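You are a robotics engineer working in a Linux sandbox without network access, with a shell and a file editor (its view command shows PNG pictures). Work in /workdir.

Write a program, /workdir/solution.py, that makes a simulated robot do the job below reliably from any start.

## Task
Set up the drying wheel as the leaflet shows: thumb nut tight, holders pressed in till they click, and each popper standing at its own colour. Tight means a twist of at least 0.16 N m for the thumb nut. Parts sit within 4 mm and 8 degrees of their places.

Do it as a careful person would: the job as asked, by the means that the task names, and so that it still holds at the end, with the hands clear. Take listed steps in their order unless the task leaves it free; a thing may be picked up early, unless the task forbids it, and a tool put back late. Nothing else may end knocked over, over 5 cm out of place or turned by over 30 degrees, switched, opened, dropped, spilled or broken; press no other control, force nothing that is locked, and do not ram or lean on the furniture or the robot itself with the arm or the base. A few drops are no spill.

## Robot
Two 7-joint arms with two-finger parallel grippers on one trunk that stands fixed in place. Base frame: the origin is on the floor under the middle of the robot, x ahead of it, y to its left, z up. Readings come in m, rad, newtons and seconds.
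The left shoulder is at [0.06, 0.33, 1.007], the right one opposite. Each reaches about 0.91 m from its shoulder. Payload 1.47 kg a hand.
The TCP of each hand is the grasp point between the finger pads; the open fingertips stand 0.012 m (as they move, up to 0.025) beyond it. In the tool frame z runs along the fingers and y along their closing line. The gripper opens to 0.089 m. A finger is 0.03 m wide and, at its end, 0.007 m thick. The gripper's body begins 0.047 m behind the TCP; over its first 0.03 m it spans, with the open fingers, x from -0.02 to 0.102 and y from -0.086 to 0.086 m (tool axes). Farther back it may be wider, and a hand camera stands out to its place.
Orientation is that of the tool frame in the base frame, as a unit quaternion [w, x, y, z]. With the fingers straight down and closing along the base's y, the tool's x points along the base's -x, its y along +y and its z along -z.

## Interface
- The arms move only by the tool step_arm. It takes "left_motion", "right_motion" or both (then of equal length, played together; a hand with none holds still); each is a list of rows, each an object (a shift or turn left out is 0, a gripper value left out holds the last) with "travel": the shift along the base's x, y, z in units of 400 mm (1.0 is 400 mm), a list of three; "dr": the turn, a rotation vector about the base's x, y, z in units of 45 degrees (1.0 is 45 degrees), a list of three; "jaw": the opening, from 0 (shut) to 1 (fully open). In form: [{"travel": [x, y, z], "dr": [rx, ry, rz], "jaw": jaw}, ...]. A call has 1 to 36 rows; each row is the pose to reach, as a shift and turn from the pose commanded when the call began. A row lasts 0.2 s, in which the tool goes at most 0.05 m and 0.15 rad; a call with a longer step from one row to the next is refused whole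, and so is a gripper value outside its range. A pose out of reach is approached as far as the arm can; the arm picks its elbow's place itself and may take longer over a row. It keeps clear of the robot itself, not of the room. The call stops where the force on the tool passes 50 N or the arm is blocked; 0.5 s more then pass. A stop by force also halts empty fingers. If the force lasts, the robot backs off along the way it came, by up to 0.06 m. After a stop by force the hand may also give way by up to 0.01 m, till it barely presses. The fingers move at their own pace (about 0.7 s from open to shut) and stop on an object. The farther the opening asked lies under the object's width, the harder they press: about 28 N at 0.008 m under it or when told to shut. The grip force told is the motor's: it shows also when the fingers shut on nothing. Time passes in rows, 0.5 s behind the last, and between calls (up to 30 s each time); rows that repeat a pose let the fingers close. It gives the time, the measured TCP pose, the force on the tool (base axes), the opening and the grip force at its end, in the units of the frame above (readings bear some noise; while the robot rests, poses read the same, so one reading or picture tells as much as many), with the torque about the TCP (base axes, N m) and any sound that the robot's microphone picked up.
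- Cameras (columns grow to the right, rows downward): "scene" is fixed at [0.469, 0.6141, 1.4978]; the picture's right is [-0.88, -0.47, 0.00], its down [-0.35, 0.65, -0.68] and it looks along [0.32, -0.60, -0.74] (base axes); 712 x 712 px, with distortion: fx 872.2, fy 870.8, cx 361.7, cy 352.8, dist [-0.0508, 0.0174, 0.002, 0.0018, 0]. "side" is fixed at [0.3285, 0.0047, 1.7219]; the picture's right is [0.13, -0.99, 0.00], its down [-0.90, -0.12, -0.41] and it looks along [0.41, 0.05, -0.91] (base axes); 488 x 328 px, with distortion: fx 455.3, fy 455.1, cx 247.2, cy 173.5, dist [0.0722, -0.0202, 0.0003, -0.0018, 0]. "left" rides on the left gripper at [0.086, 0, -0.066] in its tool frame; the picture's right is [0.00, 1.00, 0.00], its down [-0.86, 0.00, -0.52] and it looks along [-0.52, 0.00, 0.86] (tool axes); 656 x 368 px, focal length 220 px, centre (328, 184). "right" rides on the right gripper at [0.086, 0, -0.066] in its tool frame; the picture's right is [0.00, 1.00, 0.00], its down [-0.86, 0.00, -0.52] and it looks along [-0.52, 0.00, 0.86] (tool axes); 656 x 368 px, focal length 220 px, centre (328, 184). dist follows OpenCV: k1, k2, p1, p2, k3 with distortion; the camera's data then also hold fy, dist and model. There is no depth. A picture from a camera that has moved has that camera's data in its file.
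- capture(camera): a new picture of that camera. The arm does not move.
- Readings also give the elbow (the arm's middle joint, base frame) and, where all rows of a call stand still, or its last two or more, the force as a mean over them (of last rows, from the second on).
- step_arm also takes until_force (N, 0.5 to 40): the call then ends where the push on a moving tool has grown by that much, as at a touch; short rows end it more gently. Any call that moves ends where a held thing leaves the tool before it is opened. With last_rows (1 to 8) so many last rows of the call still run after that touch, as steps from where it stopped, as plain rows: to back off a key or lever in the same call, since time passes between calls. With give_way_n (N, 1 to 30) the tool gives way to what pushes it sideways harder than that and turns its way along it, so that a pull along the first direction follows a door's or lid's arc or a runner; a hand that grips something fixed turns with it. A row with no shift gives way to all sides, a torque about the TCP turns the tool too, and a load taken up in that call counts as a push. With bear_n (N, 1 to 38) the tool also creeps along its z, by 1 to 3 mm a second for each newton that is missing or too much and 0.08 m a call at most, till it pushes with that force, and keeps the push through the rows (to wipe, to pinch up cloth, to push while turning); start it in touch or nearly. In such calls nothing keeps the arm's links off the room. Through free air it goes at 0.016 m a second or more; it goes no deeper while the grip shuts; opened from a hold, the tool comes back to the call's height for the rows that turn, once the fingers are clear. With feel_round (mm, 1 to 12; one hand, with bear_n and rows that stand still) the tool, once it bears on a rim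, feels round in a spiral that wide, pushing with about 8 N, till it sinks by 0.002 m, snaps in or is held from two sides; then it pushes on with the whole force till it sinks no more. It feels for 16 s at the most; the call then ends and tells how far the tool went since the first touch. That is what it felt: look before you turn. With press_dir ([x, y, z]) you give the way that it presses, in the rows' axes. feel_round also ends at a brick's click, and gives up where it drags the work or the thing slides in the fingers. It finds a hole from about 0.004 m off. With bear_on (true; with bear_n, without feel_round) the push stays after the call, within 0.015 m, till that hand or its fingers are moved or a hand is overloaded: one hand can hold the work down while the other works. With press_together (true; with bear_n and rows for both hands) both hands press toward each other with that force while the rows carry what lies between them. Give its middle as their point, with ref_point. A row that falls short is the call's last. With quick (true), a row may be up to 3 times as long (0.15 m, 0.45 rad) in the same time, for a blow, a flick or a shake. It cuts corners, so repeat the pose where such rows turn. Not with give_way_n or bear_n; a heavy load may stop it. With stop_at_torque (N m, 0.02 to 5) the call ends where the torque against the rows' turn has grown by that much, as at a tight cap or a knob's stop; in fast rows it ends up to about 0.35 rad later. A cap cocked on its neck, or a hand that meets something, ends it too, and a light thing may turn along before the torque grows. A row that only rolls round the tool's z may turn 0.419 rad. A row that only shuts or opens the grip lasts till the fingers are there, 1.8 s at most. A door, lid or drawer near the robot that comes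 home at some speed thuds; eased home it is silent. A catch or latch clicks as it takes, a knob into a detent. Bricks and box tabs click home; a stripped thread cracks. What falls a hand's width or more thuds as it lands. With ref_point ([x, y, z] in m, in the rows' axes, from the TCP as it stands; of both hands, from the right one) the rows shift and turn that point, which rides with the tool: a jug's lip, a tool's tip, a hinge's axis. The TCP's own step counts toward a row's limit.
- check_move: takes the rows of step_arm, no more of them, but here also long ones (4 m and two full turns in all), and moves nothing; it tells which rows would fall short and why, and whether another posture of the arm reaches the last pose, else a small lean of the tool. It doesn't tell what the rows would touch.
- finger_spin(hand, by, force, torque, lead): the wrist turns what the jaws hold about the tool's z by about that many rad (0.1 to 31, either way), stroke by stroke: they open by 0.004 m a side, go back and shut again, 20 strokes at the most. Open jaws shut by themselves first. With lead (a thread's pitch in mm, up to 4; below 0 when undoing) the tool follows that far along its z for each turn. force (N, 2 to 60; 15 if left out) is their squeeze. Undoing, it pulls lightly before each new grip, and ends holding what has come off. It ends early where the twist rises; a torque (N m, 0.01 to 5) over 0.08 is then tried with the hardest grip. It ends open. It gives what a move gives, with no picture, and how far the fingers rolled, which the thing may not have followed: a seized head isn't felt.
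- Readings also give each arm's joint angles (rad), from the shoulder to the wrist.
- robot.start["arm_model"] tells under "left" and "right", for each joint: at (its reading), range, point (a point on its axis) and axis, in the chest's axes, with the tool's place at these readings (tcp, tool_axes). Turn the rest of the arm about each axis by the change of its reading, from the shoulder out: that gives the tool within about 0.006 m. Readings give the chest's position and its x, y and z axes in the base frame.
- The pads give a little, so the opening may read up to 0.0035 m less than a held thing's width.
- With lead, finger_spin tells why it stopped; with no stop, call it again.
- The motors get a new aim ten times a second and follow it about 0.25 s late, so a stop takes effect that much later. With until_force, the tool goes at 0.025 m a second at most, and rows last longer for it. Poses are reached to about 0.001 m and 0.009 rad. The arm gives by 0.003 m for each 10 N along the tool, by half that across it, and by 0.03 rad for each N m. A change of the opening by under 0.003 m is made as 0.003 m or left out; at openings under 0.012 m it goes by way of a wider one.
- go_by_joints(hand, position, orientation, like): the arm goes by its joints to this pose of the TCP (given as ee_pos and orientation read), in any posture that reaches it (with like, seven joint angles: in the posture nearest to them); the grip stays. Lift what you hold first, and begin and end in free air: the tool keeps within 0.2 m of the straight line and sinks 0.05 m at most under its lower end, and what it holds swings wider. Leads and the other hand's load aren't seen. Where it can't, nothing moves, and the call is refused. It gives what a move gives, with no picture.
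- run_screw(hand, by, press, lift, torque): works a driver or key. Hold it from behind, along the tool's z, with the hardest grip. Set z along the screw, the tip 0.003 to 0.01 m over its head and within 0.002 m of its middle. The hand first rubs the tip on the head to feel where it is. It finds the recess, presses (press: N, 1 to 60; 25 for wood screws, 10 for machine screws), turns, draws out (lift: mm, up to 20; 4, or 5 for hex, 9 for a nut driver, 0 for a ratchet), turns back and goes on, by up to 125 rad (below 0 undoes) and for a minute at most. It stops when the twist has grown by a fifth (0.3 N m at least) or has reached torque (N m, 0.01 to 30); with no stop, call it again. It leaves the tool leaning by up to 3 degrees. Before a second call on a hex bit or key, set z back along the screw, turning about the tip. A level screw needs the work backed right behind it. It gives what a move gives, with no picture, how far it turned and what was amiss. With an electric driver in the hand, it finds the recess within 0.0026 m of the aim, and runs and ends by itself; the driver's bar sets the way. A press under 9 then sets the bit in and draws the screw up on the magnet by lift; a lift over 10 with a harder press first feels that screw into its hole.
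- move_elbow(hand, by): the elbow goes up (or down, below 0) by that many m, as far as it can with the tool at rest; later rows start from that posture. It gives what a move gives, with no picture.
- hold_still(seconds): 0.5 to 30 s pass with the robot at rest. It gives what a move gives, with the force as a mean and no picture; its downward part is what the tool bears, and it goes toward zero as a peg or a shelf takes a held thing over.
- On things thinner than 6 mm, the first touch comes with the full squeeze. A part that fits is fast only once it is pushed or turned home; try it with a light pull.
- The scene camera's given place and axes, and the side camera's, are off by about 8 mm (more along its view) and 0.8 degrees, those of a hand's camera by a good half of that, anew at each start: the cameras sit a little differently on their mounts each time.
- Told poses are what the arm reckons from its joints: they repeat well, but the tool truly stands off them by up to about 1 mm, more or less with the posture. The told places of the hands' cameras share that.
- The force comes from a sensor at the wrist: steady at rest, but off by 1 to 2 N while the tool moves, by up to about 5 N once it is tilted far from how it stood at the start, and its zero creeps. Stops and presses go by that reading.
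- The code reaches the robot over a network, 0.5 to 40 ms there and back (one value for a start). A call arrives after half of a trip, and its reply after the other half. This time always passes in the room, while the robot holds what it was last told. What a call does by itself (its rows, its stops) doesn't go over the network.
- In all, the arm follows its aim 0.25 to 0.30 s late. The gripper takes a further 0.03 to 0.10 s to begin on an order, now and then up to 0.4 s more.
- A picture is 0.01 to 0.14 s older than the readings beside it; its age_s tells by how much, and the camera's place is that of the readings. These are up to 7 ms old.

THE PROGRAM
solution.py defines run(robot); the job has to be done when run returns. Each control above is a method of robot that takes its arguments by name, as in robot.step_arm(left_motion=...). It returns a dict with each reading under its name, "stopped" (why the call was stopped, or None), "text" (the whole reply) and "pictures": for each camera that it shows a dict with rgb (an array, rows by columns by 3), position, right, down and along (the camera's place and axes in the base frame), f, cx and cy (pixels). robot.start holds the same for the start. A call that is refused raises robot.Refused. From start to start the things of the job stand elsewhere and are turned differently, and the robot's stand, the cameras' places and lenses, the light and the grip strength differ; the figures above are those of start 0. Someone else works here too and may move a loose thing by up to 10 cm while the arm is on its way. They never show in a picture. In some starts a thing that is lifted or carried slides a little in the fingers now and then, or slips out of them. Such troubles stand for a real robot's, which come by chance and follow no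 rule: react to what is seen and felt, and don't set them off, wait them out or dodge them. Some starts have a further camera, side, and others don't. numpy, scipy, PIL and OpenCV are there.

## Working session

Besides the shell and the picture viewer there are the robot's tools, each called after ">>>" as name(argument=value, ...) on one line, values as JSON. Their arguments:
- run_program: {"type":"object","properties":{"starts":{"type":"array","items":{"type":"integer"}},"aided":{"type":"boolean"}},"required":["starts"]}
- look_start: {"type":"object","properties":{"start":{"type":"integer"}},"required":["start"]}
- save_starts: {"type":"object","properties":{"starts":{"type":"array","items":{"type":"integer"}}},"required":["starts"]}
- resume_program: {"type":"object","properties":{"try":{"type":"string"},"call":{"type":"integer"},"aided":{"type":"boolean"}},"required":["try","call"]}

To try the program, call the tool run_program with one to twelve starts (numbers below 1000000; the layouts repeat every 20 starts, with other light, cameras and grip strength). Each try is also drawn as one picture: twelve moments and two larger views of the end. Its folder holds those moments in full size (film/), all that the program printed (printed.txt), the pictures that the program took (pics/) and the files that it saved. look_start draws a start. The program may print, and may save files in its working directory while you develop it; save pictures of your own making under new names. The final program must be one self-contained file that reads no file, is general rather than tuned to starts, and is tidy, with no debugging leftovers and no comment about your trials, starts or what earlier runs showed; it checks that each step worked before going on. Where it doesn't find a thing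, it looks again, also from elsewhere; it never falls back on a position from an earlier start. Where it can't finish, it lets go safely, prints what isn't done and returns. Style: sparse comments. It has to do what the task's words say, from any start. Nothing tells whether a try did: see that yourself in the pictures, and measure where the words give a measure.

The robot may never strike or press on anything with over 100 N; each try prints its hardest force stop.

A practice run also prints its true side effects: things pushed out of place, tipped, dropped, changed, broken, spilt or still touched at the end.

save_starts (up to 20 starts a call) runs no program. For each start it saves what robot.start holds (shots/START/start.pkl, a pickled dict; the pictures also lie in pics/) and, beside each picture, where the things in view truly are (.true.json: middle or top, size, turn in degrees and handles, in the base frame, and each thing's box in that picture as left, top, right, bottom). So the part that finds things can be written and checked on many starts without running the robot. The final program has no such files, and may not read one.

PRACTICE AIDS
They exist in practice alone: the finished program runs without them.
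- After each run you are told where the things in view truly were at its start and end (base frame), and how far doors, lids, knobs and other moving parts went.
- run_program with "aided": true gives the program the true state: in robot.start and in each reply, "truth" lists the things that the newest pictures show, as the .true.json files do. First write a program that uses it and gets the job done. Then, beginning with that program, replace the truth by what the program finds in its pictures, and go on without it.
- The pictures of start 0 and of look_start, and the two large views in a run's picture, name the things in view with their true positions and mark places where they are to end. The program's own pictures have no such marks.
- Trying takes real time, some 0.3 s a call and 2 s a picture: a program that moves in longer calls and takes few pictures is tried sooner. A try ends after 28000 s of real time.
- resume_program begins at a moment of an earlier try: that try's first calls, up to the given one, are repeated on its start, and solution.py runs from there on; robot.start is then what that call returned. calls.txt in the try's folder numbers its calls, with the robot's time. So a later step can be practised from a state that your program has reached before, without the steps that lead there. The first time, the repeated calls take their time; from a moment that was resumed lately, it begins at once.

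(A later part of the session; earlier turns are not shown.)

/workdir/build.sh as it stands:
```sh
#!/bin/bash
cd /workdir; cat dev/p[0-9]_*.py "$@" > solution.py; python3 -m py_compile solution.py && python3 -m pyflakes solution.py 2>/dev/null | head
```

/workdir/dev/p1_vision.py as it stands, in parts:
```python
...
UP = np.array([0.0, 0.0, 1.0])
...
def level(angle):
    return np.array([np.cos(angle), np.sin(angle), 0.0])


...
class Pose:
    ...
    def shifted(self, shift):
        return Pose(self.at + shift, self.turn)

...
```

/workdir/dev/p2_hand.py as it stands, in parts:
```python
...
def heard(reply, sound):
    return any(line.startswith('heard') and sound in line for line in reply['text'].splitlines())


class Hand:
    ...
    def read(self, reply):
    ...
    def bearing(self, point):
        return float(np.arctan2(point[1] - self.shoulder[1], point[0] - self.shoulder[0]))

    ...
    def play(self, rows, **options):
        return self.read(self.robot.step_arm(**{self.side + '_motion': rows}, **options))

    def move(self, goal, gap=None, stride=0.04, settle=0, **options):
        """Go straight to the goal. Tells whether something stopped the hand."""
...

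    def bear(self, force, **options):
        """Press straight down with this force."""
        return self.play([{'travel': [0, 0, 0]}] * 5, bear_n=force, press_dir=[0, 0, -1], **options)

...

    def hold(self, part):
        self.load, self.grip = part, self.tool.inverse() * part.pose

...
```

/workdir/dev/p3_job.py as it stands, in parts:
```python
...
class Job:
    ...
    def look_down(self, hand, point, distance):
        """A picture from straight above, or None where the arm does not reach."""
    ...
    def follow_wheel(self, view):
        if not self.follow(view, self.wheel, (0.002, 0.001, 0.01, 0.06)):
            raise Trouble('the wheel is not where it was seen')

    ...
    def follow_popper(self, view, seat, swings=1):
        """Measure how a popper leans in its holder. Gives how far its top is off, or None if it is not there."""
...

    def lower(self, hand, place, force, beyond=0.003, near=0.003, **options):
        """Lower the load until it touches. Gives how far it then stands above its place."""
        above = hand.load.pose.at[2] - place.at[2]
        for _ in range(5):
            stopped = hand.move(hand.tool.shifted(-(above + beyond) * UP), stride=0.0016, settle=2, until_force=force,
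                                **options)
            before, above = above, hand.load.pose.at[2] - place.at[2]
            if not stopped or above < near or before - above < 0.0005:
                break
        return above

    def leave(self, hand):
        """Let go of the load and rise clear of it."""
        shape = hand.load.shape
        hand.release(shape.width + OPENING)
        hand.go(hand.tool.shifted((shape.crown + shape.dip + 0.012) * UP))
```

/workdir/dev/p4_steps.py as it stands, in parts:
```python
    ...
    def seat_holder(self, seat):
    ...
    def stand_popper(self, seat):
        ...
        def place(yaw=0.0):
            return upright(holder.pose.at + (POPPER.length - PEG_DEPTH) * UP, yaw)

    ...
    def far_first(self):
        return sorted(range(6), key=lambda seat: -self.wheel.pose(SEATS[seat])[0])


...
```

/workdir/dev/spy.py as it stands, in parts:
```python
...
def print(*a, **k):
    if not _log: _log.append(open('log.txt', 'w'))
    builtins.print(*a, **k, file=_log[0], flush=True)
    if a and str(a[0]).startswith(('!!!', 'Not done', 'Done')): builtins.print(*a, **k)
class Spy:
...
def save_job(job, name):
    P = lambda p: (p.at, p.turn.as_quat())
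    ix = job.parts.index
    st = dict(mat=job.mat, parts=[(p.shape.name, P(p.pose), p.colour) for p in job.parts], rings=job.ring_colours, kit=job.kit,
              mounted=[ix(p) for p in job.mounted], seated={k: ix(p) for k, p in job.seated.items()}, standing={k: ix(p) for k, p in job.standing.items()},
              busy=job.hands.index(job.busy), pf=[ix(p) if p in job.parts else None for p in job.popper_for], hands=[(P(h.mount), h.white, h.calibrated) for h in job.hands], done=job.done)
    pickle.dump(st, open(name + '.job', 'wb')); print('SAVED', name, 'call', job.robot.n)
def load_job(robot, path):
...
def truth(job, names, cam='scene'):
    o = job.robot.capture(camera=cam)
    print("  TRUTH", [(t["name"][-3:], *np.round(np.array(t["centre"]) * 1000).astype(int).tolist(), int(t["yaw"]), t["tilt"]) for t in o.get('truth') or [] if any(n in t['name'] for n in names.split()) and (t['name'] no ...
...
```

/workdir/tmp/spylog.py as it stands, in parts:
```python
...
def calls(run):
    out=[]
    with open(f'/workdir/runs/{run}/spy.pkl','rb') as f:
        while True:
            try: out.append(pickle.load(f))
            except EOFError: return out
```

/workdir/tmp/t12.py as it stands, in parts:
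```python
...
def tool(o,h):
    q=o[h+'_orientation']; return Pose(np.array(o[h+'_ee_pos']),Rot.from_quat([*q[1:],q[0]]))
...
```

```bash
cd /workdir; for s in 2 6 7; do echo "--- $s"; grep -E ' load ' runs/020_start$s/log.txt | cut -c1-170; done
```

```text
--- 2
  #53 load wheel met 1.00 d(tool) [0.6, -0.4, -0.0] rot [-0.1, 0.0, 0.0] gap 0.042 ('ERR', [-0.2, 1.0, 0.5], 0)
  #86 load clamp collar met 0.53 d(tool) [-0.2, 0.2, -0.9] rot [0.0, 0.0, -0.0] gap 0.0241 ('ERR', [0.3, -0.2, 1.6], 0)
  #106 load thumb nut met 0.40 d(tool) [-1.4, 0.2, 1.0] rot [0.0, 0.0, 0.0] gap 0.0318 ('ERR', [0.1, 0.9, -1.0], 0)
  #134 load holder met 0.57 d(tool) [-0.4, -0.0, 0.1] rot [-0.0, 0.0, -0.0] gap 0.0175 ('ERR', [-0.1, 0.2, -0.1], 0)
  #163 load holder met 0.53 d(tool) [-1.0, -0.3, 1.2] rot [0.0, -0.0, -0.0] gap 0.0178 ('ERR', [-0.4, 1.2, -2.0], 0)
  #191 load holder met 0.61 d(tool) [-0.4, 0.2, 0.4] rot [0.0, 0.0, -0.0] gap 0.0175 ('ERR', [-0.4, 1.2, -1.1], 1)
  #219 load holder met 0.52 d(tool) [-0.4, 0.4, 0.2] rot [0.0, -0.0, -0.0] gap 0.0171 ('ERR', [0.2, 0.7, 0.0], 0)
  #248 load holder met 0.58 d(tool) [-0.4, 0.0, -0.2] rot [-0.0, -0.0, -0.0] gap 0.0178 ('ERR', [-0.2, 0.8, -0.8], 0)
  #280 load holder met 0.61 d(tool) [-0.1, 0.0, -0.2] rot [0.0, -0.0, -0.0] gap 0.0178 ('ERR', [0.5, 0.2, -0.1], 0)
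  #308 load popper met 0.65 d(tool) [-0.2, -0.1, 0.4] rot [0.0, -0.0, -0.0] gap 0.022 ('ERR', [0.4, 0.5, -0.4], 1)
  #338 load popper met 0.74 d(tool) [-0.7, 0.0, 1.3] rot [-0.0, 0.0, 0.0] gap 0.0217 ('ERR', [-0.1, 0.5, -1.2], 1)
  #359 load popper met 0.79 d(tool) [-0.7, -0.1, 1.4] rot [-0.0, -0.0, 0.0] gap 0.022 ('ERR', [0.1, 0.7, -1.5], 1)
  #382 load popper met 0.69 d(tool) [-0.8, -0.2, 0.5] rot [0.0, 0.0, 0.0] gap 0.0217 ('ERR', [-0.6, 1.0, -2.0], 1)
  #406 load popper met 0.56 d(tool) [0.5, 0.4, 0.6] rot [0.0, -0.0, -0.0] gap 0.022 ('ERR', [-0.1, -0.1, -0.9], 0)
  #428 load popper met 0.58 d(tool) [-0.3, 0.2, 0.4] rot [-0.0, 0.0, 0.0] gap 0.022 ('ERR', [0.7, 0.1, -0.2], 0)
--- 6
  #53 load wheel met 1.00 d(tool) [-0.6, 0.4, 3.3] rot [-0.8, -0.2, 1.8] gap 0.0416 ('ERR', [0.3, 0.4, 0.9], 0)
  #92 load clamp collar met 0.61 d(tool) [-0.2, 0.1, -0.3] rot [-0.0, -0.0, 0.0] gap 0.0227 ('ERR', [0.7, -0.1, 1.8], 0)
  #112 load thumb nut met 0.47 d(tool) [-1.1, 0.2, 0.8] rot [-0.0, -0.0, -0.0] gap 0.0318 ('ERR', [-0.1, -0.6, -1.2], 0)
  #142 load holder met 0.75 d(tool) [-0.6, 0.4, 0.8] rot [0.0, -0.0, -0.0] gap 0.0175 ('ERR', [0.4, -0.1, -0.6], 0)
  #172 load holder met 0.61 d(tool) [-1.1, -0.0, 0.9] rot [-0.0, 0.0, -0.0] gap 0.0175 ('ERR', [0.1, -0.1, -1.5], 1)
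  #202 load holder met 0.82 d(tool) [-1.2, -0.1, 0.5] rot [-0.0, 0.0, 0.0] gap 0.0175 ('ERR', [-0.3, 0.3, -0.6], 0)
  #228 load holder met 0.67 d(tool) [-0.7, 0.0, 1.1] rot [-0.0, 0.0, 0.0] gap 0.0168 ('ERR', [-0.0, 0.0, -1.4], 1)
  #255 load holder met 0.80 d(tool) [-0.9, 0.1, 0.5] rot [0.0, 0.0, 0.0] gap 0.0178 ('ERR', [0.0, 0.4, -0.6], 0)
  #284 load holder met 0.84 d(tool) [-0.7, 0.1, 0.7] rot [-0.0, -0.0, -0.0] gap 0.0178 ('ERR', [0.4, 0.3, -0.7], 0)
  #311 load popper met 0.63 d(tool) [-0.6, -0.4, 0.0] rot [0.0, 0.0, -0.0] gap 0.0217 ('ERR', [0.3, -0.2, 0.7], 1)
  #333 load popper met 0.70 d(tool) [0.4, -0.2, -0.3] rot [-0.0, -0.0, -0.0] gap 0.022 ('ERR', [0.9, -0.3, 0.7], 1)
  #355 load popper met 0.64 d(tool) [-0.7, 0.3, 0.0] rot [-0.0, 0.0, 0.0] gap 0.022 ('ERR', [-0.1, 0.2, -0.5], 1)
  #378 load popper met 0.70 d(tool) [-1.0, 0.3, 0.7] rot [0.0, -0.0, 0.0] gap 0.022 ('ERR', [-0.0, 0.2, -1.0], 0)
  #400 load popper met 0.49 d(tool) [0.2, -0.5, -0.1] rot [0.0, 0.0, -0.0] gap 0.0217 ('ERR', [1.6, -0.6, 0.9], 0)
  #422 load popper met 0.65 d(tool) [0.3, 0.2, 0.7] rot [0.0, -0.0, -0.0] gap 0.022 ('ERR', [0.6, -0.5, -0.6], 0)
--- 7
  #53 load wheel met 1.00 d(tool) [-0.1, 0.0, -0.0] rot [-0.2, 0.2, 0.0] gap 0.0415 ('ERR', [0.1, 0.3, 0.8], 0)
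  #86 load clamp collar met 0.58 d(tool) [-0.1, 0.2, 0.2] rot [-0.0, -0.0, 0.0] gap 0.024 ('ERR', [-0.7, 0.2, -0.3], 0)
  #106 load thumb nut met 0.61 d(tool) [-1.0, -0.3, 0.8] rot [0.0, 0.0, -0.0] gap 0.0319 ('ERR', [0.1, -0.0, 0.2], 0)
  #135 load holder met 0.84 d(tool) [-0.1, 0.1, -0.2] rot [-0.0, -0.0, 0.0] gap 0.0175 ('ERR', [-0.3, -0.6, -0.5], 0)
  #165 load holder met 0.78 d(tool) [-0.3, -0.1, 0.3] rot [-0.0, 0.0, 0.0] gap 0.018 ('ERR', [-1.0, 0.2, -0.7], 0)
  #195 load holder met 0.88 d(tool) [-0.5, -0.0, 0.4] rot [0.0, 0.0, 0.0] gap 0.0175 ('ERR', [-0.5, 0.0, -0.9], 0)
  #224 load holder met 0.84 d(tool) [-0.6, -0.0, -0.0] rot [-0.0, 0.0, 0.0] gap 0.0173 ('ERR', [-0.7, 0.5, -0.1], 0)
  #253 load holder met 0.86 d(tool) [-0.2, -0.1, 0.5] rot [-0.0, 0.0, 0.0] gap 0.018 ('ERR', [-1.1, 0.3, -0.6], 0)
  #282 load holder met 0.79 d(tool) [0.2, 0.0, 0.3] rot [-0.0, -0.0, -0.0] gap 0.018 ('ERR', [-0.3, -0.0, -0.1], 0)
  #310 load popper met 0.60 d(tool) [0.5, 0.0, -0.6] rot [0.0, -0.0, -0.0] gap 0.0221 ('ERR', [0.8, -0.7, 0.8], 0)
  #332 load popper met 0.79 d(tool) [-0.5, -0.1, 0.9] rot [-0.0, 0.0, 0.0] gap 0.0216 ('ERR', [0.1, -0.1, 0.1], 0)
  #356 load popper met 0.77 d(tool) [-0.5, -0.3, 0.8] rot [-0.0, 0.0, 0.0] gap 0.0221 ('ERR', [-0.5, -0.5, -0.3], 1)
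  #380 load popper met 0.68 d(tool) [-0.4, -0.0, 0.5] rot [0.0, -0.0, 0.0] gap 0.0221 ('ERR', [-0.2, -0.2, -0.3], 1)
  #402 load popper met 0.65 d(tool) [0.1, 0.2, 0.5] rot [-0.0, 0.0, -0.0] gap 0.0221 ('ERR', [0.1, -0.4, 0.6], 0)
  #424 load popper met 0.61 d(tool) [0.0, -0.2, -0.1] rot [0.0, -0.0, -0.0] gap 0.0221 ('ERR', [0.6, -0.9, 0.3], 0)
```

```bash
cd /workdir; for s in 2 6 7; do echo "--- $s"; grep -E ' follow ' runs/020_start$s/log.txt | sed -E 's/.*follow ([a-z ]+) (True|False) met ([0-9.]+).*/\1 \2 \3/' | awk '{k=$1" "$(NF-1); a[k]=a[k]" "$NF} END{for(k in a) print k, a[k]}'; grep -E 'lean|CLICK' runs/020_start$s/log.txt | tr '\n' ' ' | sed 's/  */ /g'; echo; tail -1 runs/020_start$s/log.txt | cut -c1-700; done
```

```text
--- 2
popper False  0.48
wheel True  1.00 0.99 0.97 0.99 0.99 1.00 1.00 1.00 1.00 1.00 1.00 0.99 0.97 1.00 1.00 1.00 1.00 0.98 1.00 0.98 0.92 0.96 0.96 0.96 0.96 0.94 0.87 0.86 0.89 0.97 0.96 0.95 0.92 0.88 0.92 0.93
popper True  0.65 0.54 0.69 0.69 0.50 0.59 0.59 0.57 0.64 0.64 0.56 0.71 0.63
clamp True  0.79 0.86 0.66
holder False  0.43
thumb True  0.55 0.63 0.66 0.61
holder True  0.59 0.62 0.78 0.71 0.66 0.70 0.55 0.75 0.68 0.52 0.85 0.57 0.62 0.69 0.72 0.61 0.68 0.68 0.66 0.63 0.68 0.66 0.67 0.84
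 CLICK True [-0.8011 -0.3091 -2.549 ] CLICK True [ 0.3238 -0.1207 -0.4738] CLICK True [-0.4663 0.3091 -0.7795] CLICK True [-0.5057 0.8901 -2.9252] CLICK True [-0.6542 0.4183 -1.1678] CLICK True [-1.0491 0.2529 -1.6614] #312 lean 3 [-0.1, 0.2] #316 lean 3 [-0.2, -3.8] #342 lean 2 None #346 lean 2 [3.3, -2.8] #364 lean 4 [0.7, -0.6] #368 lean 4 [4.6, -6.4] #388 lean 1 [0.7, -0.2] #392 lean 1 [-0.5, 2.8] #411 lean 5 None #415 lean 5 [1.0, -1.1] #433 lean 0 [0.3, -0.9] #437 lean 0 [4.6, -4.5] #440 lean 3 [4.6, -2.5] #440 lean 2 [5.2, -2.2] #440 lean 4 [5.9, -6.5] #440 lean 1 [5.6, -4.1] #440 lean 5 [0.3, 0.5] #440 lean 0 [5.3, -3.9] 
  TRUTH [('eel', 676, 25, 823, -90, 0), ('lar', 676, 25, 839, -117, 0), ('per', 679, -43, 879, -20, 5), ('per', 735, -9, 879, 106, 4), ('per', 735, 56, 879, 154, 4), ('per', 679, 87, 879, 20, 5), ('per', 620, 58, 879, 72, 1), ('per', 622, -10, 879, 64, 4), ('nut', 676, 25, 851, -66, 0), ('der', 620, 57, 826, -48, 0), ('der', 676, -40, 826, -74, 1), ('der', 676, 90, 826, -84, 1), ('der', 620, -8, 826, -54, 0), ('der', 732, 57, 826, -75, 0), ('der', 732, -8, 826, -120, 1)]
--- 6
wheel True  1.00 1.00 1.00 1.00 1.00 1.00 1.00 1.00 1.00 0.99 1.00 1.00 1.00 1.00 1.00 1.00 1.00 1.00 0.97 0.97 0.99 0.99 0.99 1.00 1.00 0.99 0.99 0.98 0.99 0.98 1.00 1.00 0.99 0.99 1.00 1.00
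popper True  0.70 0.65 0.69 0.64 0.56 0.64 0.77 0.53 0.80 0.64 0.76 0.52
thumb False  0.43
clamp True  0.82 0.66 0.64
thumb True  0.65 0.70 0.64
clamp False  0.00
holder True  0.64 0.70 0.78 0.72 0.70 0.84 0.69 0.81 0.87 0.75 0.80 0.59 0.78 0.81 0.80 0.76 0.72 0.87 0.76 0.68 0.69 0.77 0.74 0.82
 CLICK True [-0.8005 -0.0269 -2.0039] CLICK True [-0.2298 0.2647 -0.8845] CLICK True [-0.6096 0.4226 -0.9258] CLICK True [-0.3518 0.7341 -2.0513] CLICK True [-0.2166 0.0648 -0.0019] CLICK True [-1.3171 0.2328 -1.4632] #315 lean 2 [-1.1, -0.9] #319 lean 2 [0.1, -0.1] #337 lean 3 [-1.1, -0.4] #341 lean 3 [4.2, -3.8] #360 lean 1 [0.8, 0.4] #364 lean 1 [0.1, -1.8] #382 lean 4 [0.1, -0.5] #386 lean 4 [0.4, -0.2] #404 lean 0 [-0.9, -0.1] #408 lean 0 [4.0, -4.0] #426 lean 5 [0.2, -0.6] #430 lean 5 [-1.2, 0.8] #433 lean 2 [0.1, -0.2] #433 lean 3 [5.9, -2.2] #433 lean 1 [0.1, -0.7] #433 lean 4 [0.1, -0.5] #433 lean 0 [5.1, -3.2] #433 lean 5 [-0.7, 0.4] 
  TRUTH [('eel', 676, 25, 823, -91, 0), ('lar', 676, 25, 839, 41, 0), ('per', 675, -40, 879, 98, 1), ('per', 732, -9, 879, 72, 0), ('per', 736, 55, 879, 151, 4), ('per', 678, 90, 879, 21, 0), ('per', 620, 59, 879, 68, 0), ('per', 622, -8, 879, 74, 4), ('nut', 676, 25, 851, -65, 0), ('der', 621, 59, 826, -50, 0), ('der', 675, -40, 826, -85, 1), ('der', 677, 90, 826, -85, 0), ('der', 619, -6, 826, -55, 0), ('der', 733, 57, 827, -72, 0), ('der', 732, -8, 826, -139, 0)]
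--- 7
wheel True  1.00 1.00 1.00 1.00 1.00 1.00 1.00 1.00 1.00 1.00 1.00 1.00 1.00 0.98 1.00 1.00 1.00 1.00 1.00 0.99 1.00 0.98 0.99 1.00 0.99 0.99 1.00 0.99 1.00 1.00 0.99 0.99 1.00 1.00 0.99 0.99
popper True  0.83 0.73 0.72 0.68 0.84 0.71 0.79 0.78 0.78 0.77 0.79 0.72
clamp True  0.76 0.69 0.77
holder False  0.26
thumb True  0.71 0.69 0.57 0.67
holder True  0.85 0.81 0.87 0.77 0.79 0.88 0.84 0.89 0.82 0.83 0.84 0.72 0.84 0.86 0.84 0.87 0.86 0.96 0.83 0.76 0.75 0.74 0.84
 CLICK True [-0.6795 -0.1942 -2.1709] CLICK True [-0.2007 0.2204 -1.13 ] CLICK True [-0.3392 0.4832 -0.7111] CLICK True [-0.3076 0.6161 -1.7561] CLICK True [-0.5027 0.0673 -0.3644] CLICK True [-1.1796 0.1496 -1.2196] #314 lean 3 [-0.1, 1.0] #318 lean 3 [3.7, -1.7] #338 lean 2 [0.4, 0.3] #342 lean 2 [0.9, -1.2] #362 lean 4 [0.7, -0.3] #366 lean 4 [0.3, -1.6] #384 lean 1 [0.3, 0.4] #388 lean 1 [-0.4, -1.8] #406 lean 5 [0.4, -0.0] #410 lean 5 [-0.2, -0.1] #428 lean 0 [-0.4, 0.1] #432 lean 0 [4.0, -4.0] #435 lean 3 [6.8, -0.3] #435 lean 2 [7.0, -3.1] #435 lean 4 [0.4, -1.1] #435 lean 1 [-0.1, -0.8] #435 lean 5 [-0.2, -1.3] #435 lean 0 [4.4, -4.1] 
  TRUTH [('eel', 676, 25, 823, -93, 0), ('lar', 676, 25, 839, -118, 0), ('per', 673, -41, 879, 99, 0), ('per', 734, -12, 879, 102, 5), ('per', 738, 54, 879, 152, 4), ('per', 679, 89, 879, 22, 1), ('per', 621, 59, 879, 68, 1), ('per', 620, -7, 879, 64, 4), ('nut', 676, 25, 851, -67, 0), ('der', 621, 60, 826, -49, 0), ('der', 673, -40, 826, -86, 0), ('der', 679, 90, 826, -84, 1), ('der', 618, -5, 826, -54, 0), ('der', 731, -11, 826, -115, 1), ('der', 734, 54, 826, -75, 1)]
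```

View /workdir/runs/020_start7/film.png

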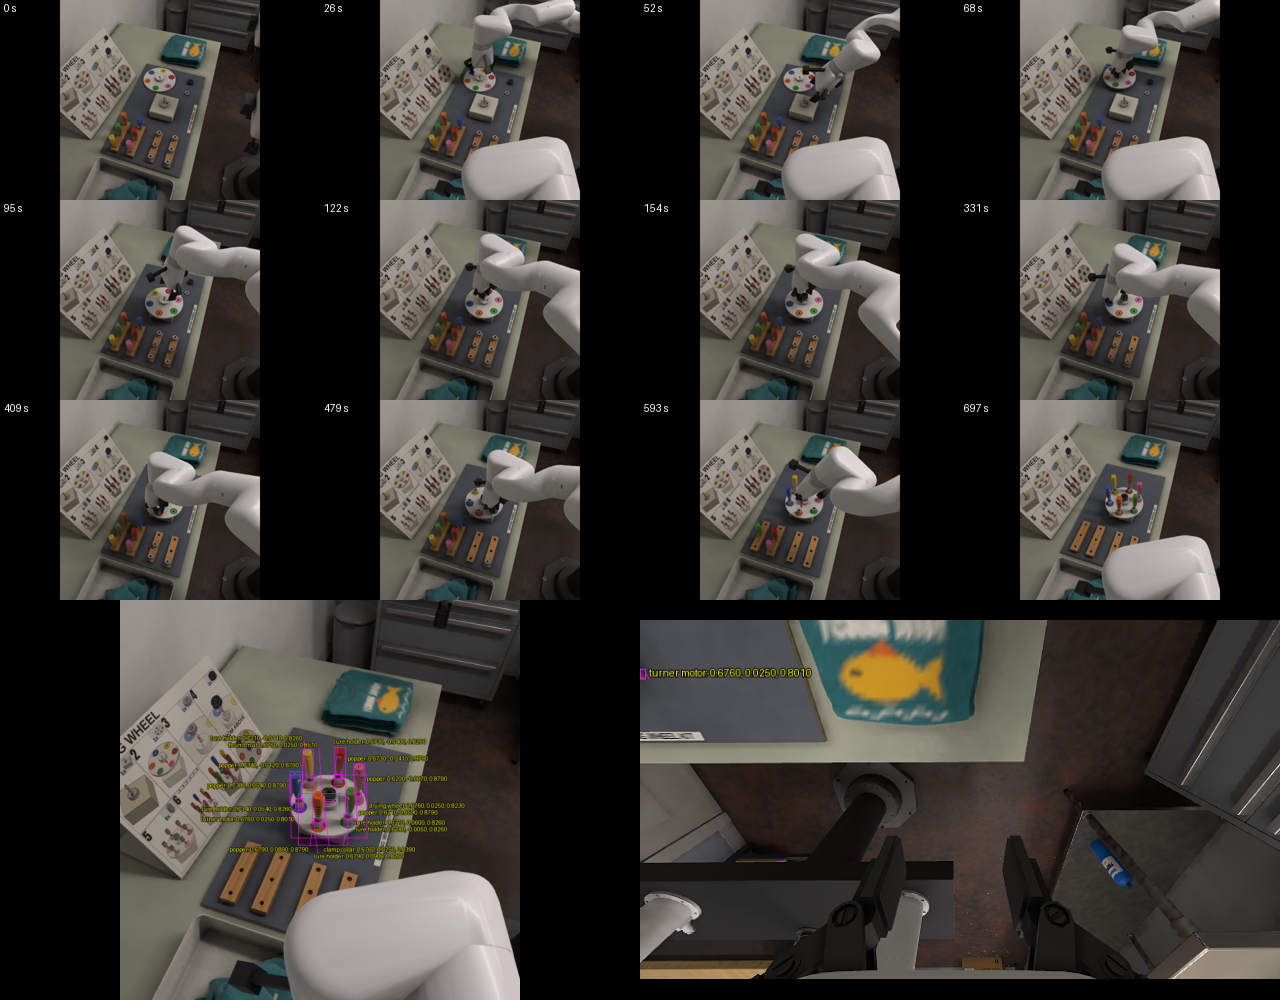

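```bash
cd /workdir; ls runs/020_start7 runs/020_start7/film; python3 -c "
import json
d=json.load(open('shots/0/pics/000_scene.true.json'))
print(json.dumps(d)[:1800])"
```

```text
runs/020_start7:
a.job
b.job
c.job
calls.txt
d.job
e.job
film
film.png
log.txt
pics
printed.txt
solution.py
spy.pkl

runs/020_start7/film:
00_0s.png
01_26s.png
02_52s.png
03_68s.png
04_95s.png
05_122s.png
06_154s.png
07_331s.png
08_409s.png
09_479s.png
10_593s.png
11_697s.png
{"time_s": 0.0, "things": [{"name": "turner motor", "centre": [0.676, 0.025, 0.801], "size": [0.11, 0.11, 0.103], "yaw": -90.0, "tilt": 0, "foot_top_z": [0.749, 0.852], "box": [376, 309, 510, 436]}, {"name": "drying wheel", "centre": [0.756, -0.155, 0.761], "size": [0.17, 0.17, 0.024], "yaw": -150.0, "tilt": 0, "foot_top_z": [0.749, 0.773], "box": [374, 216, 510, 313]}, {"name": "clamp collar", "centre": [0.596, -0.11, 0.753], "size": [0.024, 0.024, 0.008], "yaw": -90.0, "tilt": 0, "foot_top_z": [0.749, 0.757], "box": [540, 320, 562, 338]}, {"name": "popper", "centre": [0.741, 0.215, 0.806], "size": [0.022, 0.022, 0.106], "yaw": 60.0, "tilt": 0, "foot_top_z": [0.753, 0.859], "box": [286, 420, 312, 485]}, {"name": "popper", "centre": [0.811, 0.27, 0.806], "size": [0.022, 0.022, 0.106], "yaw": 85.0, "tilt": 0, "foot_top_z": [0.753, 0.859], "box": [188, 434, 218, 499]}, {"name": "popper", "centre": [0.741, 0.16, 0.806], "size": [0.022, 0.022, 0.106], "yaw": 110.0, "tilt": 0, "foot_top_z": [0.753, 0.859], "box": [317, 379, 340, 445]}, {"name": "popper", "centre": [0.811, 0.16, 0.806], "size": [0.022, 0.022, 0.106], "yaw": 60.0, "tilt": 0, "foot_top_z": [0.753, 0.859], "box": [253, 354, 278, 420]}, {"name": "popper", "centre": [0.811, 0.215, 0.806], "size": [0.022, 0.022, 0.106], "yaw": 85.0, "tilt": 0, "foot_top_z": [0.753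, 0.859], "box": [222, 392, 249, 458]}, {"name": "popper", "centre": [0.741, 0.27, 0.806], "size": [0.022, 0.022, 0.106], "yaw": 110.0, "tilt": 0, "foot_top_z": [0.753, 0.859], "box": [254, 464, 282, 529]}, {"name": "thumb nut", "centre": [0.596, -0.185, 0.757], "size": [0.032, 0.032, 0.016], "yaw": -90.0, "tilt": 0, "foot_top_z": [0.749, 0.765], "box": [559, 273, 587, 297]}, {"name": "lure holder", "centre": [0.656, 0.27, 0.768], "size": [0.018, 0.018, 0.
```

```bash
cd /workdir; cat tmp/spylog.py; cat > tmp/t20.py <<'E'
import sys, numpy as np
sys.path.insert(0,'/workdir/tmp')
from spylog import calls
from scipy.spatial.transform import Rotation as Rot
np.set_printoptions(precision=1, suppress=True, linewidth=200)
def R(o,h):
    w,x,y,z=o[h+'_orientation']; return Rot.from_quat([x,y,z,w])
for run in sys.argv[1:]:
    C=calls(run)
    for i,(n,kw,o) in enumerate(C):
        if n=='step_arm' and 'snap' in o['text']:
            h='left' if 'left_motion' in kw else 'right'
            j=i
            while 'until_force' not in C[j][1]: j-=1
            o0=C[j-1][2]
            ax=R(o0,h).apply([0,0,1])
            print(run,i,h,'lean %.0f'%np.degrees(np.arccos(-ax[2])), 'at', np.array(o[h+'_ee_pos'])*1000)
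            for k in range(j,i+3):
                ok=C[k][2]
                print('   ',k,'d',(np.array(ok[h+'_ee_pos'])-o0[h+'_ee_pos'])*1000,'rot',np.degrees((R(ok,h)*R(o0,h).inv()).as_rotvec()),'F',np.array(ok[h+'_contact_force'])-o0[h+'_contact_force'],'M',np.round((np.array(ok[h+'_moment'])-o0[h+'_moment'])*100), 'SNAP' if k==i else '')
E
python3 tmp/t20.py 020_start2
```

```text
import pickle
def calls(run):
    out=[]
    with open(f'/workdir/runs/{run}/spy.pkl','rb') as f:
        while True:
            try: out.append(pickle.load(f))
            except EOFError: return out
020_start2 145 left lean 12 at [728.8  57.7 848.3]
    137 d [ 0.  -0.2 -6.8] rot [0. 0. 0.] F [ 0.3 -0.5  1.2] M [7. 2. 1.] 
    138 d [-0.2 -0.1 -7.2] rot [-0.1 -0.3 -0. ] F [ 0.9 -0.5  3.7] M [-1. -1.  1.] 
    139 d [-0.5 -0.3 -8. ] rot [-0.1 -0.5 -0. ] F [0.3 0.2 7. ] M [7. 4. 0.] 
    140 d [-0.5 -0.2 -8.5] rot [-0.2 -0.7 -0.1] F [-0.7  0.5 10.1] M [ 6.  2. -1.] 
    141 d [-0.1 -0.3 -9.1] rot [-0.2 -0.8 -0.1] F [-1.8  1.  13.1] M [ 9.  5. -1.] 
    142 d [ -0.6  -0.3 -10.2] rot [-0.4 -1.1 -0.2] F [ 0.2  0.1 14.9] M [ 1. -1. -1.] 
    143 d [ -0.6  -0.5 -10.6] rot [-0.4 -1.3 -0.2] F [-1.2  0.6 17.4] M [ 4.  0. -2.] 
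    144 d [ -0.2  -0.3 -11.6] rot [-0.5 -1.5 -0.2] F [-1.   0.6 19.5] M [ 4.  4. -2.] 
    145 d [ -0.4  -0.3 -15.6] rot [-0.6 -1.6 -0.1] F [ 1.5 -0.7 18.7] M [-3. -4.  1.] SNAP
    146 d [ -0.6   0.2 -14.3] rot [ 0.1 -0.  -0.1] F [-0.2  0.2  0.3] M [ 9.  2. -2.] 
    147 d [ -0.6   0.2 -13.9] rot [ 0.1 -0.   0.1] F [0.4 0.  0.4] M [ 0.  5. -1.] 
020_start2 174 left lean 16 at [727.7  -4.8 848.4]
    166 d [ 0.   0.1 -7.2] rot [-0.   0.   0.1] F [-0.1 -0.2  0.3] M [ 3. -5.  2.] 
    167 d [-0.2  0.2 -7.7] rot [-0.2 -0.1  0.1] F [ 0.1 -0.8  2.3] M [  1. -11.   2.] 
    168 d [-0.2  0.1 -8.6] rot [-0.2 -0.2 -0. ] F [-1.3 -0.1  5.4] M [  4. -11.   2.] 
    169 d [-0.6  0.2 -9. ] rot [-0.2 -0.5  0. ] F [-1.2 -0.1  8.6] M [  1. -10.   2.] 
    170 d [-0.8  0.3 -9.4] rot [-0.5 -0.7 -0.1] F [-0.9 -0.2 10.6] M [ -1. -11.   2.] 
    171 d [ -0.7   0.2 -10.9] rot [-0.4 -0.8  0.1] F [-1.6  1.1 13.6] M [ 2. -7.  1.] 
    172 d [ -0.7   0.5 -11.5] rot [-0.6 -1.  -0. ] F [-1.7  0.3 16. ] M [-3. -8.  1.] 
    173 d [ -1.2   0.2 -12.2] rot [-0.7 -1.4  0.1] F [-1.   0.4 17.9] M [  0. -10.   2.] 
    174 d [ -0.7   0.3 -17. ] rot [-0.9 -1.3 -0.1] F [ 2.5 -2.2 15.5] M [ -7. -13.   1.] SNAP
    175 d [ -0.3   0.  -16.8] rot [-0.   0.   0.1] F [ 0.  -0.2 -0.7] M [-1. -8.  1.] 
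    176 d [ -0.1   0.  -14.8] rot [-0.   0.   0.1] F [-0.1 -0.4 -0.2] M [ 5. -3.  2.] 
020_start2 201 left lean 1 at [677.8  89.6 847.7]
    194 d [ 0.2  0.2 -7.7] rot [0. 0. 0.] F [0.2 0.  1.3] M [1. 4. 0.] 
    195 d [ 0.3  0.3 -8.2] rot [ 0.  -0.3 -0. ] F [1.3 0.2 3.4] M [5. 8. 0.] 
    196 d [ 0.6  0.2 -9.1] rot [ 0.  -0.3 -0. ] F [-0.5  1.5  7.4] M [ 1. 13. -1.] 
    197 d [ 0.9  0.3 -9.8] rot [-0.  -0.4 -0. ] F [-1.9  1.9 10.7] M [ 5. 14. -1.] 
    198 d [  0.9   0.5 -10.3] rot [-0.2 -0.7 -0. ] F [-0.6  1.  13.8] M [ 1.  8. -1.] 
    199 d [  1.    0.3 -11.5] rot [-0.1 -0.8 -0. ] F [-1.2  1.9 16. ] M [ 9.  9. -2.] 
    200 d [  1.    0.4 -12.2] rot [-0.3 -1.1 -0. ] F [ 0.3  0.7 18.4] M [8. 3. 0.] 
    201 d [  1.1   0.6 -15.5] rot [-0.4 -1.1 -0. ] F [ 0.6  1.  18.6] M [0. 5. 0.] SNAP
    202 d [  0.9   0.5 -14.1] rot [ 0.2  0.1 -0.1] F [-0.2  0.3 -0.7] M [ 3.  5. -3.] 
    203 d [  1.1   0.4 -13.8] rot [ 0.2  0.1 -0.1] F [ 0.1 -0.6 -0.1] M [8. 0. 0.] 
020_start2 230 left lean 8 at [673.9 -38.4 849. ]
    222 d [-0.2 -0.3 -8. ] rot [0. 0. 0.] F [-0.1  0.1  1. ] M [-3. -4. -1.] 
    223 d [-0.4 -0.2 -8.3] rot [-0.1 -0.2  0.1] F [-0.5 -0.4  2.9] M [  2. -10.   0.] 
    224 d [-0.3 -0.3 -9. ] rot [-0.2 -0.3  0.1] F [-1.6  0.5  6.3] M [ 4. -2.  1.] 
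    225 d [-0.1 -0.2 -9.5] rot [-0.3 -0.5  0.1] F [-1.3  0.3  9. ] M [ 1. -3.  2.] 
    226 d [ -0.1  -0.1 -10. ] rot [-0.5 -0.7  0.1] F [-1.2  0.1 12.1] M [ 1. -6.  2.] 
    227 d [ -0.3   0.  -11.1] rot [-0.6 -0.9  0.1] F [-1.2  0.2 14.6] M [-1. -3.  2.] 
    228 d [ -0.1   0.1 -11.8] rot [-0.7 -1.1  0.1] F [-0.2  0.5 17.5] M [ -1. -10.   1.] 
    229 d [ -0.1   0.1 -12.6] rot [-0.7 -1.2  0.2] F [-0.8  1.2 20.3] M [2. 4. 2.] 
    230 d [ -0.2   0.2 -15.7] rot [-0.8 -1.3  0.1] F [-0.3  0.2 20.4] M [  5. -10.   0.] SNAP
    231 d [ -0.3   0.1 -14.2] rot [-0.  -0.1  0. ] F [-0.1 -0.2 -0.6] M [-8. -9. -1.] 
    232 d [ -0.3   0.1 -13. ] rot [-0.  -0.1  0. ] F [-0.4 -0.1  0.4] M [ 2. -6.  0.] 
020_start2 257 left lean 1 at [619.2  59.2 846.2]
    251 d [ 0.  -0.2 -6.8] rot [-0.1  0.   0. ] F [ 0.4 -0.7  0.2] M [ 8. -1. -1.] 
    252 d [ 0.  -0.1 -8.3] rot [-0.  -0.1  0. ] F [-2.   0.6  4.6] M [8. 0. 0.] 
    253 d [ 0.  -0.2 -8.9] rot [-0.2 -0.3  0. ] F [-2.2  0.4  8.1] M [10.  0. -1.] 
    254 d [ -0.2   0.1 -10.2] rot [-0.2 -0.5  0. ] F [-2.   0.6 11.1] M [ 1. -6.  0.] 
    255 d [ -0.1   0.  -11. ] rot [-0.2 -0.5  0. ] F [-3.4  1.6 14.5] M [ 3.  3. -1.] 
    256 d [ -0.3  -0.1 -11.6] rot [-0.3 -0.9  0. ] F [-2.   0.9 15.8] M [ 6. -9.  0.] 
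    257 d [ -0.3   0.2 -15.6] rot [-0.3 -0.9  0.1] F [-1.7  1.3 16.6] M [ 2. -7.  1.] SNAP
    258 d [ -0.2   0.4 -14.5] rot [0. 0. 0.] F [ 0.4 -0.3  0.9] M [ 3. -4.  0.] 
    259 d [ -0.3   0.4 -14.5] rot [0. 0. 0.] F [-0.1 -0.3  0.6] M [ 4. -1. -1.] 
020_start2 290 left lean 1 at [619.3  -6.7 846.2]
    283 d [ 0.5 -0.5 -7.2] rot [0. 0. 0.] F [ 0.2 -0.4  1.7] M [ 5. -1.  0.] 
    284 d [ 0.2 -0.4 -7.7] rot [-0.1 -0.2 -0. ] F [ 0.5 -0.7  4.2] M [ 4. -2. -1.] 
    285 d [ 0.5 -0.5 -8.5] rot [-0.1 -0.3 -0. ] F [-1.   0.1  7.8] M [ 7. -2.  1.] 
    286 d [ 0.5 -0.7 -9.3] rot [-0.1 -0.3 -0. ] F [-2.5  1.1 12. ] M [10.  6.  1.] 
    287 d [ 0.6 -0.6 -9.6] rot [-0.7 -0.3 -0. ] F [-1.2  0.6 13.6] M [6. 0. 1.] 
    288 d [  0.8  -0.8 -10.9] rot [-0.7 -0.4 -0. ] F [-2.6  1.4 16.5] M [6. 6. 2.] 
    289 d [  0.7  -0.8 -11.7] rot [-1.  -0.7 -0. ] F [-0.7  0.4 20. ] M [0. 1. 1.] 
    290 d [  1.1  -1.  -16. ] rot [-0.9 -0.7 -0. ] F [ 0.  -0.3 18.8] M [11.  1. -1.] SNAP
    291 d [  0.6  -0.5 -14.8] rot [-0.3  0.4  0.1] F [-0.7  0.4  0.2] M [2. 0. 4.] 
    292 d [  0.6  -0.5 -13.6] rot [-0.3  0.4  0.1] F [ 0.  -0.5  0. ] M [7. 0. 0.] 
```

```bash
cd /workdir; python3 - <<'E'
s=open('dev/p2_hand.py').read()
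old=s[s.index("    def bear(self"):s.index("    def hold(self")]
new='''    def feel_round(self, force):
        """Bear down and search for the hole in a small spiral."""
        self.play([{'travel': [0, 0, 0]}] * 5, bear_n=force, press_dir=[0, 0, -1], feel_round=3)

    def nudge(self, shift, turn=np.zeros(3)):
        """Change the commanded pose, which a push holds apart from the measured one, and come to rest."""
        count = int(np.linalg.norm(shift) / 0.004) + 1
        return self.play([{'travel': (share * shift / 0.4).tolist(), 'dr': (share * turn / (np.pi / 4)).tolist()}
                          for share in np.minimum(np.arange(1, count + 3) / count, 1)])

    def press(self, most, onward):
        """Push straight down in small steps until a click, the force most, or until onward(force) is false.
        The arm would give and tip under the load, so each step also works against that. Tells whether it clicked."""
        start, rest, told, turned = self.tool, self.force, np.zeros(3), np.zeros(3)
        flat, outward = np.array([1, 1, 0]), level(self.bearing(start.at))
        way = -(UP + 0.7 * start.axis * flat + 0.08 * outward)
        clicked = False
        for _ in range(25):
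            push = self.force - rest
            if clicked or push[2] > most or not onward(push[2]):
                break
            shift = 0.0035 * way + (0.0002 * push + 0.5 * (start.at - self.tool.at)) * flat
            turn = 0.8 * (start.turn * self.tool.turn.inv()).as_rotvec() + 0.003 * np.cross(UP, outward)
            reply = self.nudge(shift, turn)
            told, turned = told + shift, turned + turn
            clicked = heard(reply, 'snap') or heard(reply, 'click')
            if reply['stopped']:
                return clicked
        self.nudge(self.tool.at - start.at - told + 0.0001 * max(self.force[2] - rest[2], 0) * UP, -turned)
        return clicked

'''
s=s.replace(old,new)
open('dev/p2_hand.py','w').write(s)
s=open('dev/p3_job.py').read()
old=s[s.index("    def lower(self"):s.index("    def leave(self")]
new='''    def lower(self, hand, place, force, beyond=0.003, near=0.003, **options):
        """Lower the load until it touches, and feel for the hole if that is too high.
        Gives how far it then stands above its place."""
        def above():
            return hand.load.pose.at[2] - place.at[2]

        for _ in range(4):
            before = above()
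            stopped = hand.move(hand.tool.shifted(-(before + beyond) * UP), stride=0.0016, settle=2, until_force=force,
                                **options)
            if not stopped or above() < near:
                break
            if before - above() < 0.0005:
                hand.feel_round(8)
                break
        return above()

'''
s=s.replace(old,new)
open('dev/p3_job.py','w').write(s)
E
cat > dev/exp4.py <<'E'
def run(robot):
    robot.start = {**pickle.load(open('/workdir/shots/2/start.pkl','rb')), **robot.hold_still(seconds=0.5)}
    job = load_job(Spy(robot), '/workdir/runs/020_start2/c.job')
    for k in job.far_first():
        print('=== seat', k); job.seat_holder(k)
    truth(job, 'wheel holder', job.busy.side)
    save_job(job, 'd')
    for k in job.far_first():
        print('=== popper', k); job.stand_popper(k)
    save_job(job, 'e')
    v = job.look_down(job.busy, job.wheel.pose.at, 0.26); job.follow_wheel(v)
    for k in job.standing: job.follow_popper(v, k, 7)
    truth(job, 'wheel holder popper', job.busy.side)
E
./build.sh dev/spy.py dev/exp4.py; grep SAVED runs/020_start2/log.txt
```

```text
SAVED a call 40
SAVED b call 92
SAVED c call 122
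SAVED d call 294
SAVED e call 437
```

>>> resume_program(try="020_start2", call=122, aided=true)

```text
start 2: the program ran to its end; ended at 721 s after 314 calls; force stops 0; side effects: none; picture: runs/022_start2/film.png
truly, at the start (base frame, m): turner motor middle [0.676, 0.025, 0.801], turned -90.0 degrees; drying wheel middle [0.756, -0.155, 0.761], turned -150.0 degrees; clamp collar middle [0.596, -0.11, 0.753], turned -90.0 degrees; popper middle [0.741, 0.215, 0.806], turned 60.0 degrees; popper middle [0.811, 0.27, 0.806], turned 85.0 degrees; popper middle [0.741, 0.16, 0.806], turned 110.0 degrees; popper middle [0.811, 0.16, 0.806], turned 60.0 degrees; popper middle [0.811, 0.215, 0.806], turned 85.0 degrees; popper middle [0.741, 0.27, 0.806], turned 110.0 degrees; thumb nut middle [0.596, -0.185, 0.757], turned -90.0 degrees; lure holder middle [0.656, 0.27, 0.768], turned -90.0 degrees; lure holder middle [0.656, 0.215, 0.768], turned -90.0 degrees; lure holder middle [0.656, 0.16, 0.768], turned -90.0 degrees; lure holder middle [0.586, 0.27, 0.768], turned -90.0 degrees; lure holder middle [0.586, 0.215, 0.768], turned -90.0 degrees; lure holder middle [0.586, 0.16, 0.768], turned -90.0 degrees
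truly, at the end (base frame, m): turner motor middle [0.676, 0.025, 0.801], turned -90.0 degrees; drying wheel middle [0.676, 0.025, 0.823], turned -88.0 degrees; clamp collar middle [0.676, 0.024, 0.839], turned -115.0 degrees; popper middle [0.677, -0.044, 0.879], turned -20.0 degrees; popper middle [0.738, -0.008, 0.879], turned 74.0 degrees; popper middle [0.729, 0.056, 0.879], turned 154.0 degrees; popper middle [0.674, 0.09, 0.879], turned 35.0 degrees; popper middle [0.62, 0.054, 0.879], turned 68.0 degrees; popper middle [0.621, -0.01, 0.879], turned 85.0 degrees; thumb nut middle [0.676, 0.025, 0.851], turned -66.0 degrees; lure holder middle [0.619, 0.055, 0.826], turned -48.0 degrees; lure holder middle [0.679, -0.04, 0.826], turned -77.0 degrees; lure holder middle [0.674, 0.09, 0.826], turned -80.0 degrees; lure holder middle [0.621, -0.01, 0.826], turned -53.0 degrees; lure holder middle [0.731, 0.059, 0.826], turned -73.0 degrees; lure holder middle [0.734, -0.006, 0.826], turned -117.0 degrees
```

```bash
cd /workdir; python3 tmp/t20.py 022_start2 | grep -A1 -E 'SNAP|lean' | grep -v '^--' | grep -vE '^ +[0-9]+ d .*rot \[ ?-?0\. +-?0\. +-?0\. ?\]' | head -30;  grep -E 'lean|CLICK' runs/022_start2/log.txt | tr '\n' ' ' | sed 's/  */ /g'; echo; grep TRUTH runs/022_start2/log.txt | cut -c1-700
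```

```text
022_start2 24 left lean 12 at [729.9  57.1 848.6]
    16 d [ 0.3 -0.5 -6.8] rot [-0.  -0.2  0.1] F [0.6 0.1 1.5] M [-4.  6.  0.] 
    24 d [ -0.3  -0.7 -15.3] rot [-0.  -0.1  0.1] F [ 2.2  0.2 18.8] M [-8. -7.  0.] SNAP
    25 d [ -1.4   0.3 -14.3] rot [-0.  -0.1  0.2] F [-0.1 -0.2  0. ] M [8. 6. 0.] 
022_start2 53 left lean 16 at [727.2  -5.5 848.6]
    53 d [ -0.6   0.  -16.5] rot [ 0.1 -0.   0. ] F [ 2.5 -1.5 17.6] M [ 5. -2.  1.] SNAP
    54 d [ -0.4   0.8 -15.5] rot [ 0.   0.1 -0. ] F [ 0.4 -0.4 -1. ] M [0. 3. 1.] 
022_start2 81 left lean 0 at [678.3  90.4 846. ]
    74 d [ 0.3 -0.2 -8. ] rot [0.  0.  0.2] F [0.5 0.3 1. ] M [-4.  5.  0.] 
    81 d [  1.    0.3 -16.7] rot [-0.3 -0.   0.3] F [ 0.4  1.2 17.5] M [-3.  7.  1.] SNAP
    82 d [  0.6   0.2 -15.7] rot [ 0.1  0.2 -0. ] F [ 0.1 -0.1 -1. ] M [ 7.  6. -1.] 
022_start2 110 left lean 8 at [674.7 -39.2 848.3]
    110 d [  0.5  -0.4 -15.5] rot [ 0.3  0.1 -0.1] F [ 1.2 -0.3 19.8] M [ 3. -2. -2.] SNAP
    111 d [  0.8  -0.3 -13.9] rot [-0.1 -0.1 -0.1] F [ 0.6  0.4 -0.5] M [-7.  7. -2.] 
022_start2 136 left lean 0 at [619.8  57.8 847.8]
    131 d [ 0.2 -0.1 -6.5] rot [-0.  -0.1 -0. ] F [ 0.2 -0.7  0.6] M [ 8. -2. -1.] 
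    136 d [  0.1   0.2 -13.9] rot [-0.4 -0.  -0. ] F [-1.8  0.5 13.6] M [10. 12. -1.] SNAP
    137 d [  0.3  -0.1 -12.8] rot [-0.   0.4  0. ] F [ 0.2 -0.9 -0.3] M [14.  4.  0.] 
022_start2 164 left lean 0 at [621.   -8.1 846.1]
    164 d [ -0.1  -1.5 -15.9] rot [ 0.1 -0.   0.1] F [-0.7 -0.8 18.4] M [-4. -2. -1.] SNAP
    165 d [ -0.5  -0.9 -14.7] rot [ 0.1 -0.   0. ] F [-0.4  0.7 -0.2] M [-6.  1.  2.] 
 CLICK True [-0.8982 -0.2992 -2.3589] CLICK True [-0.2187 0.2258 -1.3388] CLICK True [-0.5957 0.9592 -1.4695] CLICK True [0. 0. 0.] CLICK True [-0.6618 0.3635 -1.0806] CLICK True [-1.5663 0.3247 -1.9972] #189 lean 2 [0.6, 0.3] #193 lean 2 [1.5, -0.9] #211 lean 3 [-0.4, -1.4] #215 lean 3 [-1.2, -0.6] #235 lean 1 [1.0, -0.6] #239 lean 1 [1.8, -4.9] #259 lean 4 [3.7, -1.5] #263 lean 4 [-0.0, -1.3] #281 lean 0 [0.4, -0.2] #285 lean 0 [-1.0, -1.0] #305 lean 5 [0.7, -0.4] #309 lean 5 [1.5, -1.7] #312 lean 2 [6.3, -3.9] #312 lean 3 [-4.8, -5.6] #312 lean 1 [-4.3, 2.8] #312 lean 4 [-0.1, -0.7] #312 lean 0 [-0.5, -0.5] #312 lean 5 [1.4, -2.7] 
  TRUTH [('eel', 676, 25, 823, -89, 0), ('der', 620, 57, 826, -49, 0), ('der', 677, -40, 826, -78, 0), ('der', 676, 90, 826, -83, 0), ('der', 620, -8, 826, -54, 0), ('der', 732, 58, 826, -74, 1), ('der', 733, -7, 826, -119, 0)]
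  TRUTH [('eel', 676, 25, 823, -88, 0), ('per', 677, -44, 879, -20, 5), ('per', 738, -8, 879, 74, 5), ('per', 729, 56, 879, 154, 4), ('per', 674, 90, 879, 35, 0), ('per', 620, 54, 879, 68, 1), ('per', 621, -10, 879, 85, 0), ('der', 619, 55, 826, -48, 1), ('der', 679, -40, 826, -77, 0), ('der', 674, 90, 826, -80, 0), ('der', 621, -10, 826, -53, 0), ('der', 731, 59, 826, -73, 0), ('der', 734, -6, 826, -117, 1)]
```

```bash
cd /workdir; ls runs/022_start2/pics | tail -3; python3 - <<'E'
import cv2,glob
f=sorted(glob.glob('runs/022_start2/pics/*left.png'))[-1]
im=cv2.imread(f); print(im.shape)
cv2.imwrite('tmp/a.png',cv2.resize(im[60:310,180:480],None,fx=3.4,fy=3.4,interpolation=cv2.INTER_CUBIC))
E
cat tmp/replay.py
```

```text
477_left.png
478_left.json
478_left.png
(368, 656, 3)
import sys,os,io,contextlib,pickle; sys.path[:0]=['/workdir/tmp']
from spylog import calls
class Stop(BaseException): pass
class Replay:
    class Refused(Exception): pass
    def __init__(s,run,upto): s.c=calls(run); s.start=s.c[0][2]; s.i=0; s.upto=upto
    def __getattr__(s,name):
        def f(**kw):
            if s.i>=s.upto or s.i+1>=len(s.c): raise Stop()
            s.i+=1; n,k,o=s.c[s.i]; assert n==name,(s.i,n,name); return o
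        return f
def replay(run,upto):
    """runs that try's own program up to a call; gives its globals, the job and the frames' locals"""
    G={'__name__':'x'}; exec(compile(open(f'/workdir/runs/{run}/solution.py').read(),'sol','exec'),G)
    os.makedirs('/tmp/rp',exist_ok=True); cwd=os.getcwd(); os.chdir('/tmp/rp')
    r=Replay(run,upto); L={}
    try:
        with contextlib.redirect_stdout(io.StringIO()): G['run'](r)
    except Stop as e:
        tb=e.__traceback__
        while tb: L[tb.tb_frame.f_code.co_name]=tb.tb_frame.f_locals; tb=tb.tb_next
    os.chdir(cwd)
    return G,L['run']['job'],L,r
```

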